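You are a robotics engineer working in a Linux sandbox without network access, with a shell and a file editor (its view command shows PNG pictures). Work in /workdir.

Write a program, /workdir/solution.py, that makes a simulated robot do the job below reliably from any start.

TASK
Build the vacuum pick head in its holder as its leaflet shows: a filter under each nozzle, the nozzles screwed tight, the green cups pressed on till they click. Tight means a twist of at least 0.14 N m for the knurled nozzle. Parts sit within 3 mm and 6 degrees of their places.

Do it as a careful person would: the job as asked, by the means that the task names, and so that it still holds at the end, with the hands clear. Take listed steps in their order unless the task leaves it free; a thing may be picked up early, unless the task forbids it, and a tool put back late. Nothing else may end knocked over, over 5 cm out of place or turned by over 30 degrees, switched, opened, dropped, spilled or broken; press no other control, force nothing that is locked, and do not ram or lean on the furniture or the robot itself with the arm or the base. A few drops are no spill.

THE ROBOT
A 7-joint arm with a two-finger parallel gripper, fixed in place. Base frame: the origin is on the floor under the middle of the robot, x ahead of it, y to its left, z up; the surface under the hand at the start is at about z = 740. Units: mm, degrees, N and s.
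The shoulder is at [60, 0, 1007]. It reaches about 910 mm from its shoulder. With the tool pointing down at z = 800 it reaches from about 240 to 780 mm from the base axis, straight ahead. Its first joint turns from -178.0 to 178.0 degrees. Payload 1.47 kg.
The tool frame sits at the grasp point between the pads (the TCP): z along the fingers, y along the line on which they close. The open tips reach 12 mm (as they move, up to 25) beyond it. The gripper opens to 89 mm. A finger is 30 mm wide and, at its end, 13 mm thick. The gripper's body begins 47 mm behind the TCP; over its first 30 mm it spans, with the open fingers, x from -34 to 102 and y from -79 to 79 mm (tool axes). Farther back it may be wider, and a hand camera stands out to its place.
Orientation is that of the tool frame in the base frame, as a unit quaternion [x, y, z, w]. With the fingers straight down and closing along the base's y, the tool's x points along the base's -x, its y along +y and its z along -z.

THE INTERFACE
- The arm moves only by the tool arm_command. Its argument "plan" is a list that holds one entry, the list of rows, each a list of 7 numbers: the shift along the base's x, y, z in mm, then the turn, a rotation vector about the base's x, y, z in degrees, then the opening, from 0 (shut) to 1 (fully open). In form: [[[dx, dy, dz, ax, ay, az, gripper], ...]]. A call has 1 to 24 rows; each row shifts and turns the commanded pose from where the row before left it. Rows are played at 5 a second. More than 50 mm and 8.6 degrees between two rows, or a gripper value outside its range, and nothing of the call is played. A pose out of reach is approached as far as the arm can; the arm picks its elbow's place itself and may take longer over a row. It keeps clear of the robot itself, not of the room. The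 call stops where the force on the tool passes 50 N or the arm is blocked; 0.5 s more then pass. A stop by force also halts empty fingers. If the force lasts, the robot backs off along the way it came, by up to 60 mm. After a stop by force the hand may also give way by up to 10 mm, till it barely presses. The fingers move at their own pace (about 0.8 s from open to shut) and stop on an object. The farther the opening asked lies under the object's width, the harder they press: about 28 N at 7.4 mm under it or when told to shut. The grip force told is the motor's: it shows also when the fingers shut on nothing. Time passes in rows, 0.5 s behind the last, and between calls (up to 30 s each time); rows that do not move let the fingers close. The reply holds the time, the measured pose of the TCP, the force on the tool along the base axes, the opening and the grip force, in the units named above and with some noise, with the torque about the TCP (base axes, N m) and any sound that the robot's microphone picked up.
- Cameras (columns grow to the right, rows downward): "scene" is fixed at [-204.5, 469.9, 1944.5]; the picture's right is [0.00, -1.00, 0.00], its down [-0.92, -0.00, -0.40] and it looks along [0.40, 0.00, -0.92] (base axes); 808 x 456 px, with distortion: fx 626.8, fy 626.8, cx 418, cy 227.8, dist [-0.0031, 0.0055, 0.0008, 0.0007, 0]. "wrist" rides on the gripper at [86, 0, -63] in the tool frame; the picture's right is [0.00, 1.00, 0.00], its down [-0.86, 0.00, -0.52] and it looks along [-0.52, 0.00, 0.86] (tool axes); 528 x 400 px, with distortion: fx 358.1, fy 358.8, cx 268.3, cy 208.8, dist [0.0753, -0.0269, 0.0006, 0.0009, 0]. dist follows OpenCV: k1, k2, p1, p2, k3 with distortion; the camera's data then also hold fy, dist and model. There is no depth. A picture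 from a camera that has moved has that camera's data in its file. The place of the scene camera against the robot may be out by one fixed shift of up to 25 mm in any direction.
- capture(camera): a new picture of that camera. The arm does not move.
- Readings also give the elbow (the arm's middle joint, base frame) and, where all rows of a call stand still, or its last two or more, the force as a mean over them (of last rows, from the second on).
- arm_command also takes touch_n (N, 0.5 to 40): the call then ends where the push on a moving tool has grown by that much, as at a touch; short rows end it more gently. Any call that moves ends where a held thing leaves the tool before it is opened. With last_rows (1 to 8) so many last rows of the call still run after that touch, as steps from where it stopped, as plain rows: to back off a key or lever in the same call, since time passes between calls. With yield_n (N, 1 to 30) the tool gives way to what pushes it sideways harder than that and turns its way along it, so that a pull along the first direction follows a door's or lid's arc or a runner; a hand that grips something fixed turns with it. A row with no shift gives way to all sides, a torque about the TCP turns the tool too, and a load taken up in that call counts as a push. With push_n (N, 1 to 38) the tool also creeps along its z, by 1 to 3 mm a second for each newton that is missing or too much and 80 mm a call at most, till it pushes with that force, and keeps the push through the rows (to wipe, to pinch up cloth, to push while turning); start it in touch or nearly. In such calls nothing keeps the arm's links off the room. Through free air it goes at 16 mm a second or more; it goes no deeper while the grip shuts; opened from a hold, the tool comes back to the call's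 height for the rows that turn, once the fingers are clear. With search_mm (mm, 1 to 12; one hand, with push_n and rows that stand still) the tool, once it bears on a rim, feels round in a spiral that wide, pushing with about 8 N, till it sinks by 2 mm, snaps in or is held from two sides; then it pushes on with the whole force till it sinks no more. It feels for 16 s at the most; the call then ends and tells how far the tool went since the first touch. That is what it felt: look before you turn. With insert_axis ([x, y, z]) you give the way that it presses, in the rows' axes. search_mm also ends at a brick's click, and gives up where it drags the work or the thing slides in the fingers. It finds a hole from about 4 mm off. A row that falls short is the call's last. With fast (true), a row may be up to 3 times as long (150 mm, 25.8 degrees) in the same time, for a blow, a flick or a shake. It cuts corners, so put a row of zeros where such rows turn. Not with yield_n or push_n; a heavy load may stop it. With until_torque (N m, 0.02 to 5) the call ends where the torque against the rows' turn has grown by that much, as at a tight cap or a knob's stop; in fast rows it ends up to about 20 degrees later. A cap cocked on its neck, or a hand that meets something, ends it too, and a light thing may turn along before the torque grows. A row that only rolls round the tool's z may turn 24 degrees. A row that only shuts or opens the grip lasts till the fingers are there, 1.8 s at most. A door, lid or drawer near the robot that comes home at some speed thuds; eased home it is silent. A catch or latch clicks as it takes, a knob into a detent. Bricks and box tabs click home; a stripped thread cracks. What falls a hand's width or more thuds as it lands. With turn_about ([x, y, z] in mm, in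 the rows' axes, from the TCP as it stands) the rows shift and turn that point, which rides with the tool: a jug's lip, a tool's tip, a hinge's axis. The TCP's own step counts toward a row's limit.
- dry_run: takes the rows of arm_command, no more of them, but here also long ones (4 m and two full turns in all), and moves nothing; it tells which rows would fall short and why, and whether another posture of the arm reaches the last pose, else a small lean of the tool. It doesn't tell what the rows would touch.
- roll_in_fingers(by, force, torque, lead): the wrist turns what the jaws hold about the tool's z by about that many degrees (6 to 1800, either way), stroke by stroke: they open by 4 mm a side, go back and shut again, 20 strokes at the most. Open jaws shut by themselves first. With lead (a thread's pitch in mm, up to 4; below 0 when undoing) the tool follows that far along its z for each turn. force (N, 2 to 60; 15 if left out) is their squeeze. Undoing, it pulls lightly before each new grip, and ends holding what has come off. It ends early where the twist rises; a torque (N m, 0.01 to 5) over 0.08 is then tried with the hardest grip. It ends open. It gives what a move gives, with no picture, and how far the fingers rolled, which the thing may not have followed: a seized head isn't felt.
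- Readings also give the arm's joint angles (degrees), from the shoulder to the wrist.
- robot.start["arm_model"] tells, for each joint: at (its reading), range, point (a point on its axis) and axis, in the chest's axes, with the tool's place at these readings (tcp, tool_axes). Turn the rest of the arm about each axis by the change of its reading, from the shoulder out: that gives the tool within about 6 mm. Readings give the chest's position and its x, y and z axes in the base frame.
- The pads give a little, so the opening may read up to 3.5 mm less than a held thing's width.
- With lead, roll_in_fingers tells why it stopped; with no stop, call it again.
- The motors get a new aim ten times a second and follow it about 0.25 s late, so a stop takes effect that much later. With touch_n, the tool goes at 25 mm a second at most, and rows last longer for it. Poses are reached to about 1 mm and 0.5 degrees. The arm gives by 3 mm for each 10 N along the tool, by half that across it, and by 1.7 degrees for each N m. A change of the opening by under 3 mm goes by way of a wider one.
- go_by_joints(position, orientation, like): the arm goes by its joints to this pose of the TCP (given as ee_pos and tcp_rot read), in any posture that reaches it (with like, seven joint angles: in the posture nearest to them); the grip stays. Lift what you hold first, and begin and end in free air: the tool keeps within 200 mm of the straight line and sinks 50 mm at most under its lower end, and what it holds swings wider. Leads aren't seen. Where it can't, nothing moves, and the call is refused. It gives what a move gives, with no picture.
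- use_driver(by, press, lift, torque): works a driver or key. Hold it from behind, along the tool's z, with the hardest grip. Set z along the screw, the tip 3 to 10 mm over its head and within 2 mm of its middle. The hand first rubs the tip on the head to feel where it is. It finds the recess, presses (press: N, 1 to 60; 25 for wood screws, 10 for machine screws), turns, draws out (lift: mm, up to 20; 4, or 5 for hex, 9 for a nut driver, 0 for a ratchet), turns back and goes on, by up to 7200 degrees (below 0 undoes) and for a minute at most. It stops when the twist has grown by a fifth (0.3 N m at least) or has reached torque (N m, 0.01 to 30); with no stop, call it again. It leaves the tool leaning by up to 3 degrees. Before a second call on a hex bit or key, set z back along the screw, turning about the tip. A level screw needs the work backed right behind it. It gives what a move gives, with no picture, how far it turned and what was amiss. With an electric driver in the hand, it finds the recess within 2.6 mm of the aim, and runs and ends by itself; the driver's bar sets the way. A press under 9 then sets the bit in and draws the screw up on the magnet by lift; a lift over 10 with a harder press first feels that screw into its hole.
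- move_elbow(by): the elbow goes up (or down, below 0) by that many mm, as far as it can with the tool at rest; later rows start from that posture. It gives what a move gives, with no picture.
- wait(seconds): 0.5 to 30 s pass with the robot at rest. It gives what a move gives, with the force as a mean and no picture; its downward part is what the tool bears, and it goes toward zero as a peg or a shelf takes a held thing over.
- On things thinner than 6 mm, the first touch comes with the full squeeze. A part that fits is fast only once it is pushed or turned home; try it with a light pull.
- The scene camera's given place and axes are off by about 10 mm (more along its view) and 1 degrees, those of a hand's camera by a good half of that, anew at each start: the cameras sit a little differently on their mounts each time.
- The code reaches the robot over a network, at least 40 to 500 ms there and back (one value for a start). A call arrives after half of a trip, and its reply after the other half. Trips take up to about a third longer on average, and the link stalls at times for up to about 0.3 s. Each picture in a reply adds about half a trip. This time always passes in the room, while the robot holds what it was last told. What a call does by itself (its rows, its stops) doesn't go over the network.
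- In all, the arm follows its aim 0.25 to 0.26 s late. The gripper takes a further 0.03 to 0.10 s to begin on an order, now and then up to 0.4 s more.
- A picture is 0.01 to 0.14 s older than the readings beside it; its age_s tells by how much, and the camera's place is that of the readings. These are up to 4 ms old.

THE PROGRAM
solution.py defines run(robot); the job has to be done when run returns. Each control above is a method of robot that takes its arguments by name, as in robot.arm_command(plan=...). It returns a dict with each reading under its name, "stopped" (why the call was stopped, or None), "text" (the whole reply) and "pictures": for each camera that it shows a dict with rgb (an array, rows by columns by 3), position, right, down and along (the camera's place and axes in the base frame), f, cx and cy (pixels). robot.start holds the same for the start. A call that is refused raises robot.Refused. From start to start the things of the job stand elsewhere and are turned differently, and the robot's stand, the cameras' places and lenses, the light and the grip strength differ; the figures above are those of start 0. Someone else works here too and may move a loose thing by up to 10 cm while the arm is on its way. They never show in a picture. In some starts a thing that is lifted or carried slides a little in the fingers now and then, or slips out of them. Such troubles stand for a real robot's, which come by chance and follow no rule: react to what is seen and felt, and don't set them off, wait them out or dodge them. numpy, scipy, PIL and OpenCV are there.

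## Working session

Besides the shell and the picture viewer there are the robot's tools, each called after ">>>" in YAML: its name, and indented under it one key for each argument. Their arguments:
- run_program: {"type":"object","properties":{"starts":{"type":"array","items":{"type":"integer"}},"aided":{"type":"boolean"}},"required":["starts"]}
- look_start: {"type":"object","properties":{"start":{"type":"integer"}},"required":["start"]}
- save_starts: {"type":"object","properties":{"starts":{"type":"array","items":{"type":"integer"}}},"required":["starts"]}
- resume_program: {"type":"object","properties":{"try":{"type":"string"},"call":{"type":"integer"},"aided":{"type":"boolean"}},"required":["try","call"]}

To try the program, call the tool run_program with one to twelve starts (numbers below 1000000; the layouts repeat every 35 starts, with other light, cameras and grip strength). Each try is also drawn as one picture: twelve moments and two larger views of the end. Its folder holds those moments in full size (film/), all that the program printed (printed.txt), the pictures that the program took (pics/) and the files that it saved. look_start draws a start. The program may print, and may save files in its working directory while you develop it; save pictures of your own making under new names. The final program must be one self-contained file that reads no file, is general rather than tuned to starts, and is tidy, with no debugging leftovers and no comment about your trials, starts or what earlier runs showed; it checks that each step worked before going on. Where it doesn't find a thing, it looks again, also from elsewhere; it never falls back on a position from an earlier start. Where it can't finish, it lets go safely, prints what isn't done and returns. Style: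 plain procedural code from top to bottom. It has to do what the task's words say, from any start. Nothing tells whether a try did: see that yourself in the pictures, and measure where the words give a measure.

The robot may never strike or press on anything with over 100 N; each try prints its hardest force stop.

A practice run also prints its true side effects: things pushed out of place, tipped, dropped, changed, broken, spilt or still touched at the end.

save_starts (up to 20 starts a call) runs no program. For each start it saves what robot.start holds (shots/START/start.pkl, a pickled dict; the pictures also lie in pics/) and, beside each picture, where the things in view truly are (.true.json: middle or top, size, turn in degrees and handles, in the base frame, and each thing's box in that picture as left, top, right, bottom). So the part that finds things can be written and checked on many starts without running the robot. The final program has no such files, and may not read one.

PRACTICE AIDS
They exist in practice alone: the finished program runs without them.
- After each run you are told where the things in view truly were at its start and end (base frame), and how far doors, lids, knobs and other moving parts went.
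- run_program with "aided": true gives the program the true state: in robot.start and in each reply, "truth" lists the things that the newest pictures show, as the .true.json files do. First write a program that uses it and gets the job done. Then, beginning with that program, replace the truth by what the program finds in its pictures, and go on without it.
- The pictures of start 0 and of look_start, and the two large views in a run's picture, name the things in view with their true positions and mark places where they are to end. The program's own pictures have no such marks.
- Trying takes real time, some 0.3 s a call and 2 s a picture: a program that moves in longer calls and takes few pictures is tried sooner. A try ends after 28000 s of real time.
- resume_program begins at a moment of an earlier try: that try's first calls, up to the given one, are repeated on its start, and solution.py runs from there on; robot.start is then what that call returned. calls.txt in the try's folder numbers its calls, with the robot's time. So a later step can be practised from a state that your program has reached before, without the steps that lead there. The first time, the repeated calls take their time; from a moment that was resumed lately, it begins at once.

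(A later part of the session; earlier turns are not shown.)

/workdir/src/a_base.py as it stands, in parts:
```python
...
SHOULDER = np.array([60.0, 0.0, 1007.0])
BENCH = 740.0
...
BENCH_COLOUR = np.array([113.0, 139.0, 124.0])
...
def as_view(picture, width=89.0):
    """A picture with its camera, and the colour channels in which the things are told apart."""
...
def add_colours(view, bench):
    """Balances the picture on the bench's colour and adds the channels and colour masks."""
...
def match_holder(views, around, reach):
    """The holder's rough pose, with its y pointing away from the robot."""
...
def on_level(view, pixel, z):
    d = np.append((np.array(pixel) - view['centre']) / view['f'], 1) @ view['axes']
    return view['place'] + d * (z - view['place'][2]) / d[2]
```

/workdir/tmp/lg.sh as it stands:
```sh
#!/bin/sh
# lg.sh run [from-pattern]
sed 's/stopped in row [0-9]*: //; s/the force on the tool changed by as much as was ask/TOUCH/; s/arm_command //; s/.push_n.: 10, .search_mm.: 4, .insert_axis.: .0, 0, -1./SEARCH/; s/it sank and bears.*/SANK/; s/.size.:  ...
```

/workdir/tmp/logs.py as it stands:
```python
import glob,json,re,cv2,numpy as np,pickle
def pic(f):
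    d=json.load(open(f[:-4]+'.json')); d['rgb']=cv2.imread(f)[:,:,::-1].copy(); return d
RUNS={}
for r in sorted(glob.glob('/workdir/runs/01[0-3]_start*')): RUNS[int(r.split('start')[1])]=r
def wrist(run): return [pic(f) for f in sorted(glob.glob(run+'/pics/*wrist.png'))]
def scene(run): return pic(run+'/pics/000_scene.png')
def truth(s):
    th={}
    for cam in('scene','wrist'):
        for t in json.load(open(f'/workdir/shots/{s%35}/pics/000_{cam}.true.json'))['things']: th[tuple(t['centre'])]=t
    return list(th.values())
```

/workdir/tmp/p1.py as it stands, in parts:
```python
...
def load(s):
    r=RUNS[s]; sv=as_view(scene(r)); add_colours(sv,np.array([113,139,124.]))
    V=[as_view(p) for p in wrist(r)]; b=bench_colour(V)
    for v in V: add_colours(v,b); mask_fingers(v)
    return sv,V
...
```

```bash
cd /workdir && cat > tmp/br.sh <<'EOF'
#!/bin/sh
# brief: only the unusual lines
for r in "$@"; do echo "== $r: $(tr '\n' ' ' < /workdir/runs/$r/printed.txt | cut -c1-300)"; /workdir/tmp/lg.sh $r | grep -E 'LOST|SLID|NONE|False|None *[0-9]|STAGE|travel|left the|elbow|go_by|parts|thud|force|block|out of' | grep -v 'ROLL\|TOUCH' | cut -c1-150; done
EOF
chmod +x tmp/br.sh; tmp/br.sh 017_start10 017_start26 017_start27 017_start5 017_start11 017_start32 017_start24 017_start15
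```

```text
== 017_start10: 
[32 p14] parts b[543 21 740] f[590 404 740] f[593 301 740] f[395 247 740] n[618 334 740] n[336 219 740] n[648 245 740] c[454 125 740] c[673 196 740] c
[224 p57] plan cup c67 t-130 [ 5.2 0. 11.1] ['50', '40'] STAGE
== 017_start26: 
[39 p14] parts b[118 582 739] f[284 310 739] f[224 658 739] f[118 400 739] n[171 383 739] n[386 133 739] n[354 236 739] c[285 485 749] c[407 388 739] 
[42 p14] go_by_joints {} t 82.3 [321.3 462.3 978.9] F [-0.2, 0.1, 0.2] w 88.9 None [] 
[176 p42] go_by_joints {} t 525.0 [322.7 462.9 980.2] F [-1.0, -0.1, -0.1] w 40.1 None [] 
[254 p60] held [-0. 0. 42.] SLID [-0.2 -0.1 -1.2] 0.0 0.82
== 017_start27: 
[40 p14] parts b[288 354 739] f[350 555 739] f[124 649 739] f[214 309 739] n[145 441 739] n[518 421 739] n[435 190 739] c[188 479 739] c[451 344 750]a
[134 p37] held [-0.9 0. 32.6] SLID [-0. 0.3 3.2] 0.0 1.00
[246 p59] {} t 698.2 [424. 357.5 896. ] F [0.7, 0.1, 0.3] w 0.0 the held thing left the tool; the commanded pose is [] 
[246 p59] travel the held thing left the tool; the commande [384.8 417. 895. ] [423.5 358.3 896.1] [ 51.6 6.6 -0.7 125.5 -32.7 41.3 94.4]
[246 p59] put cup False [ 84.6 -71.2 31.7]
[275 p70] parts c[382 313 750]az-0.0
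[275 p70] plan cup c45 t90 [-18.5 0. 23. ] ['12', '0'] STAGE
== 017_start5: 
[37 p14] parts b[272 449 739] f[491 475 739] f[409 300 739] f[140 604 739] n[458 583 739] n[689 397 739] n[620 423 739] c[542 485 739] c[536 404 739] 
[210 p52] held [ 0.5 0. 34. ] SLID [ 0. 0.3 -1. ] 0.0 0.94
== 017_start11: 
[38 p14] parts b[411 363 738] f[289 511 738] f[520 550 738] f[105 617 738] n[291 436 738] n[221 511 738] n[641 552 738] c[387 665 738] c[258 471 738] 
[111 p30] held [-2.9 0. 42.8] SLID [-0.2 0. 1.1] 0.0 1.00
[251 p60] held [-2.2 0. 34.6] SLID [-0.2 0.2 -1. ] 0.0 0.94
== 017_start32: 
[41 p14] parts b[ 61 530 740] f[232 568 740] f[406 592 740] f[396 409 740] n[256 323 740] n[499 395 740] n[208 619 740] c[281 606 740] c[577 626 766]a
[207 p46] move_elbow {'by': 150} t 611.7 [321.2 504.1 906.3] F [0.7, -0.5, 0.4] w 39.8 None ['out of reach, approached as far as the arm can: row 1'] 
[253 p57] plan cup c68 t-130 [ 5.2 0. 11.1] ['50', '40'] STAGE
[290 p64] move_elbow {'by': 150} t 780.5 [350.8 532.6 908.6] F [0.7, 0.1, 0.1] w 31.5 None ['out of reach, approached as far as the arm can: row 1'] [
== 017_start24: 
[36 p14] parts b[159 704 741] f[392 529 741] f[248 430 741] f[191 408 741] n[456 494 741] n[504 227 741] n[506 385 741] c[355 586 741] c[555 281 767]a
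[51 p16] move_elbow {'by': 150} t 105.6 [330.8 453.9 857.9] F [-1.2, 0.2, 0.5] w 43.6 None ['out of reach, approached as far as the arm can: row 1'] [
[53 p16] go_by_joints {} t 111.9 [357.3 499. 978.9] F [0.1, 0.6, 0.6] w 43.6 None [] 
[227 p57] plan cup c65 t-130 [ 5.2 0. 11.1] ['50', '40'] STAGE
[229 p57] {} t 744.5 [567.7 226.8 880.7] F [-0.5, -0.2, -0.9] w 31.6 the arm was blocked (hand on something outside); th [] 
[229 p57] travel the arm was blocked (hand on something ou [564.7 227.5 805.6] [567.8 228. 880.7] [ 3.8 25.9 3.5 107. 56. 65.3 -127.1]
[229 p57] pick None 31.6 [ 4 26 4 107 56 65 -127]
[256 p68] parts c[555 281 767]az-1.0
[256 p68] plan cup c65 t-130 [ 5.2 0. 11.1] ['50', '40'] STAGE
[275 p70] go_by_joints {} t 867.9 [356.6 498.5 980. ] F [-0.1, -0.2, 0.2] w 31.9 None [] 
== 017_start15: 
[37 p14] parts b[324 355 739] f[182 519 739] f[139 515 739] f[ 76 539 739] n[220 769 739] n[413 556 739] n[435 279 739] c[503 556 739] c[234 468 739] 
[46 p16] pick None 43.9 [ 40 5 14 132 -2 43 -58]
[77 p27] parts b[324 355 739] f[182 519 739] f[139 515 739] f[ 76 539 739] n[220 769 739] n[413 556 739] n[435 279 739] c[503 557 739] c[234 468 739] 
[86 p29] pick None 43.3 [ 52 5 2 132 0 43 -60]
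[114 p40] parts b[324 355 739] f[182 519 739] f[139 515 739] f[ 76 539 739] n[413 556 739] n[220 769 739] n[435 279 739] c[503 557 739] c[234 468 739]
[124 p42] pick None 43.9 [ 65 5 -12 133 2 43 -62]
[144 p49] move_elbow {'by': 150} t 291.0 [ 554. 330.9 1020.2] F [0.2, -0.2, 0.3] w 88.4 None ['out of reach, approached as far as the arm can: row 1']
[154 p53] parts b[323 355 739] f[182 519 739] f[139 515 739] f[ 76 539 739] n[220 769 739] n[413 556 739] n[435 279 739] c[503 557 739] c[234 468 739]
[175 p57] move_elbow {'by': 150} t 361.4 [341. 514. 906.8] F [0.7, -0.5, 0.0] w 44.4 None ['out of reach, approached as far as the arm can: row 1'] [ 
[289 p82] seen nozzle [220.3 769.2 739. ] LOST 0.00
[289 p82] pick None 40.0 [ 67 56 18 64 -20 42 7]
[294 p83] go_by_joints {} t 744.8 [ 266. 600.6 1013.6] F [0.3, 0.3, 0.1] w 88.4 None [] 
[320 p93] parts n[132 736 739] c[503 557 739] c[234 468 739] c[519 487 739]
[321 p93] go_by_joints {} t 798.0 [ 409.3 490.6 1017.9] F [0.0, 0.5, -0.2] w 88.4 None [] 
[380 p106] {} t 988.0 [518.8 487.1 827. ] F [0.3, -0.9, 0.4] w 0.1 the held thing left the tool; the commanded pose is [] 
[382 p106] put cup False [-0. 0.2 32.3]
[385 p106] move_elbow {'by': 150} t 1002.5 [ 265.4 601.1 1014.9] F [0.4, 0.3, -0.5] w 88.5 None ['out of reach, approached as far as the arm can: row 
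[415 p117] parts c[509 497 750]az0.0 c[503 557 739]
```

```bash
cd /workdir && tmp/lg.sh 017_start15 | head -24; tmp/lg.sh 017_start24 '\[227 ' | head -20; sed -n '226,232p' runs/017_start24/calls.txt | cut -c1-700
```

```text
[37 p14] holder [321.6 534.4 739. ] 0.66 [ 5.4 -0.4 7.6 -0.4 -0.4 0.2]
[37 p14] parts b[324 355 739] f[182 519 739] f[139 515 739] f[ 76 539 739] n[220 769 739] n[413 556 739] n[435 279 739] c[503 556 739] c[234 468 739] c[519 487 739]
[37 p14] plan body c2 t0 [-0. 0. 55.] ['0', '0'] 
[41 p15] seen body [323.5 354.7 739. ] [ 0.7 -0.5 -0. ] 0.76
[44 p16] seen body [324.2 354.3 739. ] [ 2.8 -7.7 -0. ] 0.35
[46 p16] pick None 43.9 [ 40 5 14 132 -2 43 -58]
[77 p27] parts b[324 355 739] f[182 519 739] f[139 515 739] f[ 76 539 739] n[220 769 739] n[413 556 739] n[435 279 739] c[503 557 739] c[234 468 739] c[519 487 739]
[77 p27] plan body c2 t0 [-0. 0. 55.] ['0', '0'] 
[81 p28] seen body [323.7 354.8 739. ] [ 0.5 -0.4 -0. ] 0.72
[84 p29] seen body [324.2 354.4 739. ] [ 1.5 -4.4 -0. ] 0.37
[86 p29] pick None 43.3 [ 52 5 2 132 0 43 -60]
[114 p40] parts b[324 355 739] f[182 519 739] f[139 515 739] f[ 76 539 739] n[413 556 739] n[220 769 739] n[435 279 739] c[503 557 739] c[234 468 739] c[519 487 739]
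[114 p40] plan body c2 t0 [-0. 0. 55.] ['0', '0'] 
[119 p41] seen body [323.7 354.8 739. ] [ 0.7 -0.8 0. ] 0.80
[122 p42] seen body [324.3 354.1 739. ] [ 2.2 -5.5 0. ] 0.40
[124 p42] pick None 43.9 [ 65 5 -12 133 2 43 -62]
[144 p49] move_elbow {'by': 150} t 291.0 [ 554. 330.9 1020.2] F [0.2, -0.2, 0.3] w 88.4 None ['out of reach, approached as far as the arm can: row 1'] [ 59 28 -34 76 15 8
[154 p53] parts b[323 355 739] f[182 519 739] f[139 515 739] f[ 76 539 739] n[220 769 739] n[413 556 739] n[435 279 739] c[503 557 739] c[234 468 739] c[519 487 739]
[154 p53] plan body c2 t0 [-0. 0. 55.] ['0', '0'] 
[159 p54] seen body [323.4 354.8 739. ] [ 0.8 -0.7 -0. ] 0.71
[162 p55] seen body [324.2 354.2 739. ] [-1.2 1.7 -0. ] 0.50
[164 p55] pick [ 1.4 0. -1.2] 33.9 [ 71 5 -18 133 2 42 -61]
[166 p55] aim [ 0.3 -0.2 1.3] [ 75 33 -14 96 9 52 -77]
[167 p55] put body True [-0. 0.4 0.2]
[227 p57] sits True [ 0.3 -0.1 0.4] 0.90
[227 p57] plan cup c65 t-130 [ 5.2 0. 11.1] ['50', '40'] STAGE
[229 p57] {} t 744.5 [567.7 226.8 880.7] F [-0.5, -0.2, -0.9] w 31.6 the arm was blocked (hand on something outside); th [] 
[229 p57] travel the arm was blocked (hand on something ou [564.7 227.5 805.6] [567.8 228. 880.7] [ 3.8 25.9 3.5 107. 56. 65.3 -127.1]
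[229 p57] pick None 31.6 [ 4 26 4 107 56 65 -127]
[256 p68] parts c[555 281 767]az-1.0
[256 p68] plan cup c65 t-130 [ 5.2 0. 11.1] ['50', '40'] STAGE
[260 p69] seen cup [555.3 280.5 767. ] [-1.1 0.9 -0. ] 1.00
[263 p69] {'touch_n': 2} t 834.9 [544.6 287.2 767.3] F [1.1, 1.0, 1.0] w 31.2 TOUCH [] 
[264 p70] seen cup [554.2 281.4 767. ] [-0.4 0.3 0. ] 0.86
[266 p70] pick [ 1.4 0. -1.9] 20.9 [ 51 31 -5 109 -61 57 130]
[269 p70] {'touch_n': 2.5} t 854.1 [ 71.5 460.7 769.1] F [0.3, -0.2, 0.8] w 20.9 TOUCH [] 
[271 p70] down cup True [ 72.9 461. 760.6] [ 76 27 36 118 -56 72 -34]
[275 p70] go_by_joints {} t 867.9 [356.6 498.5 980. ] F [-0.1, -0.2, 0.2] w 31.9 None [] 
[275 p70] plan cup c29 t-50 [ 8.2 0. 34.9] ['40', '50'] 
[279 p71] seen cup [ 72.5 461.7 752. ] [2. 4.4 0. ] 0.90
[282 p72] seen cup [ 74.5 466. 752. ] [ 0. -0.1 0. ] 0.78
[284 p72] pick [ 0.2 0. -0.3] 20.5 [ 46 23 25 118 32 60 -131]
[288 p73] held [ 8.3 0. 34.6] same 0.91
[290 p73] aim [ 0.2 -0.3 -0.2] [40 40 -7 81 40 96 40]
226 713.5 s arm_command
227 713.7 s capture
228 740.8 s arm_command
229 744.5 s arm_command
230 746.0 s arm_command
231 751.6 s arm_command
232 752.8 s arm_command
```

View /workdir/runs/017_start24/film.png

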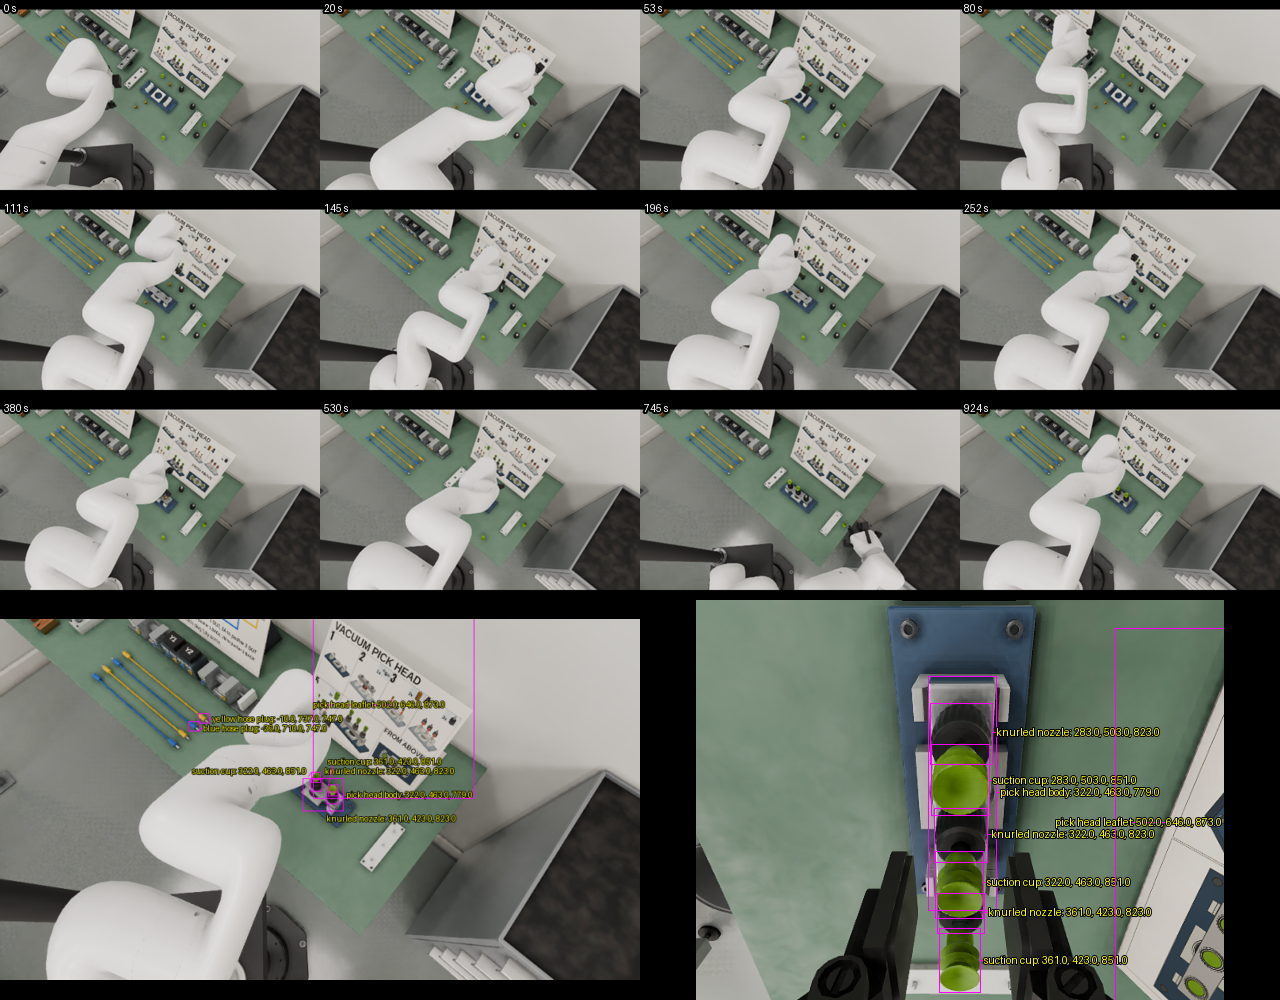

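```bash
cd /workdir && ls runs/017_start24/film/ runs/017_start24; cat tmp/m.py; ls shots | head -50 | tr '\n' ' '
```

```text
runs/017_start24:
calls.txt
dev.pkl
dev.txt
film
film.png
pics
printed.txt
solution.py

runs/017_start24/film/:
00_0s.png
01_20s.png
02_53s.png
03_80s.png
04_111s.png
05_145s.png
06_196s.png
07_252s.png
08_380s.png
09_530s.png
10_745s.png
11_924s.png
import sys,cv2,numpy as np
# m.py out cols scale files...
out,cols,sc=sys.argv[1],int(sys.argv[2]),float(sys.argv[3])
ims=[]
for f in sys.argv[4:]:
    crop=None
    if ':' in f:
        f,c=f.split(':'); crop=list(map(int,c.split(',')))
    im=cv2.imread(f)
    if crop: im=im[crop[1]:crop[3],crop[0]:crop[2]]
    im=cv2.resize(im,None,fx=sc,fy=sc,interpolation=cv2.INTER_CUBIC if sc>1 else cv2.INTER_AREA)
    cv2.putText(im,f.split('/')[-1][:-4],(3,14),0,0.45,(0,0,255),1)
    ims.append(im)
h=max(i.shape[0] for i in ims);w=max(i.shape[1] for i in ims)
ims=[np.pad(i,((0,h-i.shape[0]),(0,w-i.shape[1]),(0,0))) for i in ims]
while len(ims)%cols: ims.append(ims[0]*0)
cv2.imwrite(out,np.vstack([np.hstack(ims[k:k+cols]) for k in range(0,len(ims),cols)]))
0 1 10 11 12 13 14 15 16 17 18 19 2 20 21 22 23 24 25 26 27 28 29 3 30 31 32 33 34 4 5 6 7 8 9 
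```

```bash
cd /workdir && python3 tmp/m.py tmp/a.png 2 1 runs/017_start24/film/10_745s.png shots/24/pics/*scene.png shots/10/pics/*scene.png shots/32/pics/*scene.png; ls shots/24/pics
```

```text
000_scene.json
000_scene.png
000_scene.true.json
000_wrist.json
000_wrist.png
000_wrist.true.json
```

View /workdir/tmp/a.png

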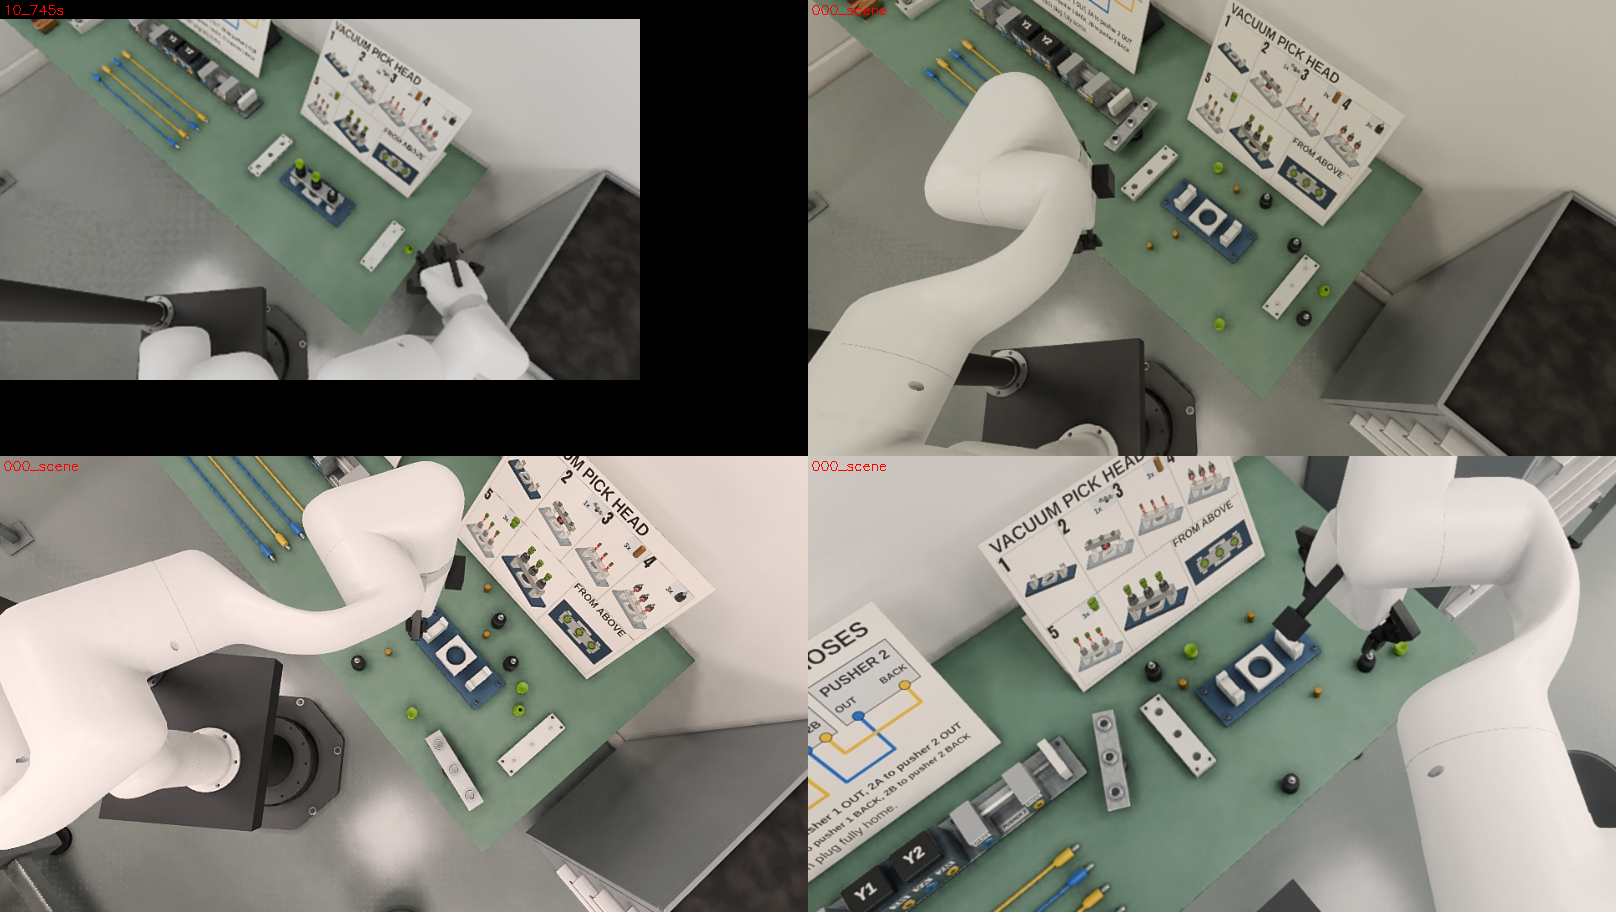

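```bash
cd /workdir/tmp && cat > q6.py <<'EOF'
from dv import *
import json
def scene(s):
    return as_view(pickle.load(open(f'/workdir/shots/{s}/start.pkl','rb'))['pictures']['scene'])
for s,foot,top,back,b1,b2 in ((24,(514,402),(632,405),(762,192),(452,398),(614,189)),(10,(528,376),(672,458),None,(484,395),(694,205))):
    v=scene(s); h=pickle.load(open(f'w{s}.pkl','rb'))[0]; rel=lambda p:(p-h['p'])@h['R']
    f=on_level(v,foot,0); print(s,'foot',rel(f))
    for z in (800,900,1000,1100): print(z,rel(on_level(v,top,z)),back and rel(on_level(v,back,z)))
    print('bench',rel(on_level(v,b1,740)),rel(on_level(v,b2,740)), 'shoulder',rel(SHOULDER))
for s in (0,1,2,3,4,5,6,7,8,9,10,11,12,13,14,15,16,17,18,19,20,21,22,23,24,26,27,31,32,33):
    h,parts,L,cl,spots=pickle.load(open(f'w{s}.pkl','rb')); rel=lambda p:(p-h['p'])@h['R']
    q=rel(spots); print(s,'spots',q.min(0)[:2].round(),q.max(0)[:2].round(),'leaf',rel(L['p'])[:2].round(),'sh',rel(SHOULDER)[:2].round(), 'parts x',rel(np.array([p['p'] for p in parts]))[:,0].min().round(),rel(np.array([p['p'] for p in parts]))[:,0].max().round())
EOF
python3 q6.py
```

```text
24 foot [ 542.85  -70.66 -740.09]
800 [575.65 -25.15  59.91] [569.81 536.32  59.99]
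900 [539.15 -52.19 159.91] [533.99 444.86 159.98]
1000 [502.65 -79.22 259.92] [498.16 353.4  259.98]
1100 [ 466.16 -106.25  359.92] [462.33 261.94 359.97]
bench [ 318.33 -228.23   -0.08] [322.79 374.23   0.  ] shoulder [ 142.41 -513.76  266.91]
10 foot [ 541.83  -76.73 -739.81]
800 [616.11 -38.94  60.23] None
900 [561.96 -58.52 160.2 ] None
1000 [507.8  -78.11 260.18] None
1100 [453.65 -97.7  360.15] None
bench [ 331.19 -227.99    0.08] [324.72 357.25   0.2 ] shoulder [-157.16 -512.25  266.83]
0 spots [-408. -169.] [285. 272.] leaf [ -0. 180.] sh [ 191. -513.] parts x -121.0 142.0
1 spots [-417. -169.] [285. 272.] leaf [ -0. 180.] sh [-157. -512.] parts x -209.0 242.0
2 spots [-408. -169.] [285. 254.] leaf [ -0. 180.] sh [  42. -512.] parts x -114.0 258.0
3 spots [-408. -169.] [285. 254.] leaf [-27. 147.] sh [ 141. -612.] parts x -275.0 287.0
4 spots [-408. -169.] [285. 263.] leaf [  7. 168.] sh [ 108. -463.] parts x -237.0 184.0
5 spots [-408. -169.] [285. 245.] leaf [-12. 178.] sh [  93. -562.] parts x -277.0 256.0
6 spots [-408. -169.] [285. 245.] leaf [ 27. 162.] sh [ 142. -562.] parts x -259.0 297.0
7 spots [-408. -169.] [285. 281.] leaf [ -0. 180.] sh [ -59. -512.] parts x -227.0 250.0
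8 spots [-408. -169.] [285. 272.] leaf [-25. 170.] sh [ 142. -612.] parts x -242.0 279.0
9 spots [-408. -169.] [285. 290.] leaf [-60. 165.] sh [ 142. -614.] parts x -298.0 288.0
10 spots [-381. -169.] [285. 218.] leaf [ -0. 180.] sh [-157. -512.] parts x -116.0 170.0
11 spots [-381. -169.] [285. 290.] leaf [-80. 142.] sh [ 192. -613.] parts x -212.0 211.0
12 spots [-381. -178.] [285. 281.] leaf [ 68. 178.] sh [-207. -563.] parts x -286.0 277.0
13 spots [-417. -169.] [285. 272.] leaf [ -0. 180.] sh [  91. -563.] parts x -128.0 294.0
14 spots [-408. -169.] [285. 290.] leaf [  2. 180.] sh [-141. -556.] parts x -160.0 151.0
15 spots [-408. -178.] [285. 290.] leaf [  0. 178.] sh [ 193. -563.] parts x -237.0 261.0
16 spots [-408. -169.] [276. 290.] leaf [-72. 160.] sh [-439. -456.] parts x -284.0 180.0
17 spots [-408. -169.] [285. 290.] leaf [ 12. 168.] sh [ 191. -512.] parts x -130.0 310.0
18 spots [-408. -169.] [285. 281.] leaf [ 30. 170.] sh [  91. -563.] parts x -253.0 294.0
19 spots [-417. -169.] [285. 290.] leaf [  0. 177.] sh [  92. -563.] parts x -282.0 290.0
20 spots [-408. -169.] [285. 281.] leaf [-20. 170.] sh [-158. -513.] parts x -117.0 248.0
21 spots [-408. -169.] [285. 272.] leaf [  0. 178.] sh [ 192. -563.] parts x -256.0 160.0
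22 spots [-390. -178.] [285. 227.] leaf [ 10. 170.] sh [-207. -462.] parts x -157.0 306.0
23 spots [-408. -187.] [285. 281.] leaf [ 15. 152.] sh [ 193. -613.] parts x -173.0 287.0
24 spots [-408. -169.] [285. 245.] leaf [ -5. 163.] sh [ 142. -514.] parts x -285.0 296.0
26 spots [-408. -169.] [285. 281.] leaf [ 80. 125.] sh [ 141. -463.] parts x -229.0 277.0
27 spots [-399. -169.] [285. 245.] leaf [ 25. 160.] sh [ 143. -512.] parts x -271.0 274.0
31 spots [-408. -169.] [285. 290.] leaf [ 70. 172.] sh [ 142. -613.] parts x -274.0 283.0
32 spots [-408. -169.] [285. 281.] leaf [-45. 170.] sh [-291. -505.] parts x -290.0 227.0
33 spots [-408. -169.] [285. 290.] leaf [ -0. 180.] sh [  91. -614.] parts x -216.0 288.0
```

```bash
cd /workdir/tmp && grep -h -B1 move_elbow ../runs/017*/dev.txt | sed 's/out of reach, approached as far as the arm can/OOR/' | cut -c1-200; cat > q6.py <<'EOF'
from dv import *
def scene(s):
    return as_view(pickle.load(open(f'/workdir/shots/{s}/start.pkl','rb'))['pictures']['scene'])
for s,px in ((24,(329,72)),(32,(192,287)),(0,(195,308))):
    v=scene(s); h=pickle.load(open(f'w{s}.pkl','rb'))[0]; rel=lambda p:(p-h['p'])@h['R']
    print(s,rel(on_level(v,px,740)))
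EOF
python3 q6.py
```

```text
[14 p4]     move_elbow {'by': 150} t 26.3 [ 491.2  432.5 1040.7] F [-0.4, -0.6, 0.5] w 88.7 None ['OOR: row 1'] [ 63  15 -21  92   8  60   5]
--
[124 p42]  pick None 43.9 [ 65   5 -12 133   2  43 -62]
[144 p49]     move_elbow {'by': 150} t 291.0 [ 554.   330.9 1020.2] F [0.2, -0.2, 0.3] w 88.4 None ['OOR: row 1'] [ 59  28 -34  76  15  81  60]
--
[167 p55]  put body True [-0.   0.4  0.2]
[175 p57]     move_elbow {'by': 150} t 361.4 [341.  514.  906.8] F [0.7, -0.5, 0.0] w 44.4 None ['OOR: row 1'] [ 81  27 -24  93  12  62  98]
--
[382 p106]  put cup False [-0.   0.2 32.3]
[385 p106]     move_elbow {'by': 150} t 1002.5 [ 265.4  601.1 1014.9] F [0.4, 0.3, -0.5] w 88.5 None ['OOR: row 1'] [ 51  32  31  70 -17  77 -94]
--
[22 p8]     go_by_joints {} t 38.2 [ 542.6  257.8 1020. ] F [0.3, -0.2, -0.4] w 88.9 None [] 
[35 p13]     move_elbow {'by': 150} t 65.8 [347.3 438.8 836.1] F [-0.6, 0.7, 0.3] w 88.9 None ['OOR: row 1'] [ 26  23  33 114 -17  48 -66]
--
[48 p16]  put body True [-0.2  0.  -0. ]
[51 p16]     move_elbow {'by': 150} t 105.6 [330.8 453.9 857.9] F [-1.2, 0.2, 0.5] w 43.6 None ['OOR: row 1'] [ 33  19  25 115   3  46 -81]
--
[205 p46]  sits True [-0.9  0.4 -0.9] 0.89
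[207 p46]     move_elbow {'by': 150} t 611.7 [321.2 504.1 906.3] F [0.7, -0.5, 0.4] w 39.8 None ['OOR: row 1'] [  35   25   32   98  -15   61 -107]
--
[286 p63]  sits True [ 0.1 -0.   1. ] 0.86
[290 p64]     move_elbow {'by': 150} t 780.5 [350.8 532.6 908.6] F [0.7, 0.1, 0.1] w 31.5 None ['OOR: row 1'] [ 59  29   3  87  -2  64 -28]
--
[20 p7]     move_elbow {'by': 150} t 41.0 [ 618.6  260.5 1018.6] F [0.4, -0.5, -0.6] w 88.7 None ['OOR: row 1'] [ 45  33 -30  68  16  84  52]
24 [-423.83  184.55    0.08]
32 [-396.3   178.68    0.01]
0 [-393.53  192.93   -0.03]
```

```bash
cd /workdir/tmp && cat > q7.py <<'EOF'
from dv import *
out=[]
for s in range(35):
    st=pickle.load(open(f'/workdir/shots/{s}/start.pkl','rb')); v=as_view(st['pictures']['scene']); add_colours(v,BENCH_COLOUR)
    h=match_holder([v],on_level(v,v['centre'],BENCH),450)
    try: e=np.linalg.norm(h['p']-pickle.load(open(f'w{s}.pkl','rb'))[0]['p'])
    except Exception: e=-1
    out.append('%d:%.2f/%.0f'%(s,h['score'],e)); 
    if s<6: print(st['ee_pos'],st['tcp_rot'])
print(' '.join(out))
EOF
python3 q7.py; grep -h '\] holder' ../runs/01[3-7]*/dev.txt | awk '{print $0}' | sed 's/.*\] holder \[[^]]*\] //' | cut -c1-4 | sort | tr '\n' ' '
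```

```text
[264.2, 301.6, 1021.4] [0.0, 1.0, 0.0, 0.0]
[257.1, 261.1, 1011.2] [0.0, 1.0, 0.0, 0.0]
[328.8, 390.3, 1008.8] [0.0, 1.0, 0.0, 0.0]
[117.1, 518.8, 1009.1] [0.0, 1.0, 0.0, 0.0]
[133.5, -392.9, 1088.3] [0.0, 1.0, -0.001, 0.0]
[125.0, 494.7, 1090.1] [0.0, 1.0, 0.0, 0.0]
0:0.54/26 1:0.65/11 2:0.51/14 3:0.65/39 4:0.57/13 5:0.60/6 6:0.70/5 7:0.68/28 8:0.58/29 9:0.55/34 10:0.55/20 11:0.55/39 12:0.63/14 13:0.38/26 14:0.32/14 15:0.56/15 16:0.49/18 17:0.62/25 18:0.60/12 19:0.61/19 20:0.61/11 21:0.63/18 22:0.68/13 23:0.58/15 24:0.47/13 25:0.29/-1 26:0.44/30 27:0.35/11 28:0.64/-1 29:0.66/-1 30:0.63/-1 31:0.57/40 32:0.53/10 33:0.61/22 34:0.63/-1
0.63 0.66 0.68 0.71 0.72 0.72 0.72 0.72 0.74 0.75 0.76 0.76 0.77 0.77 0.78 0.82 0.82 0.83 0.83 0.83 0.85 0.87 0.91 0.94 
```

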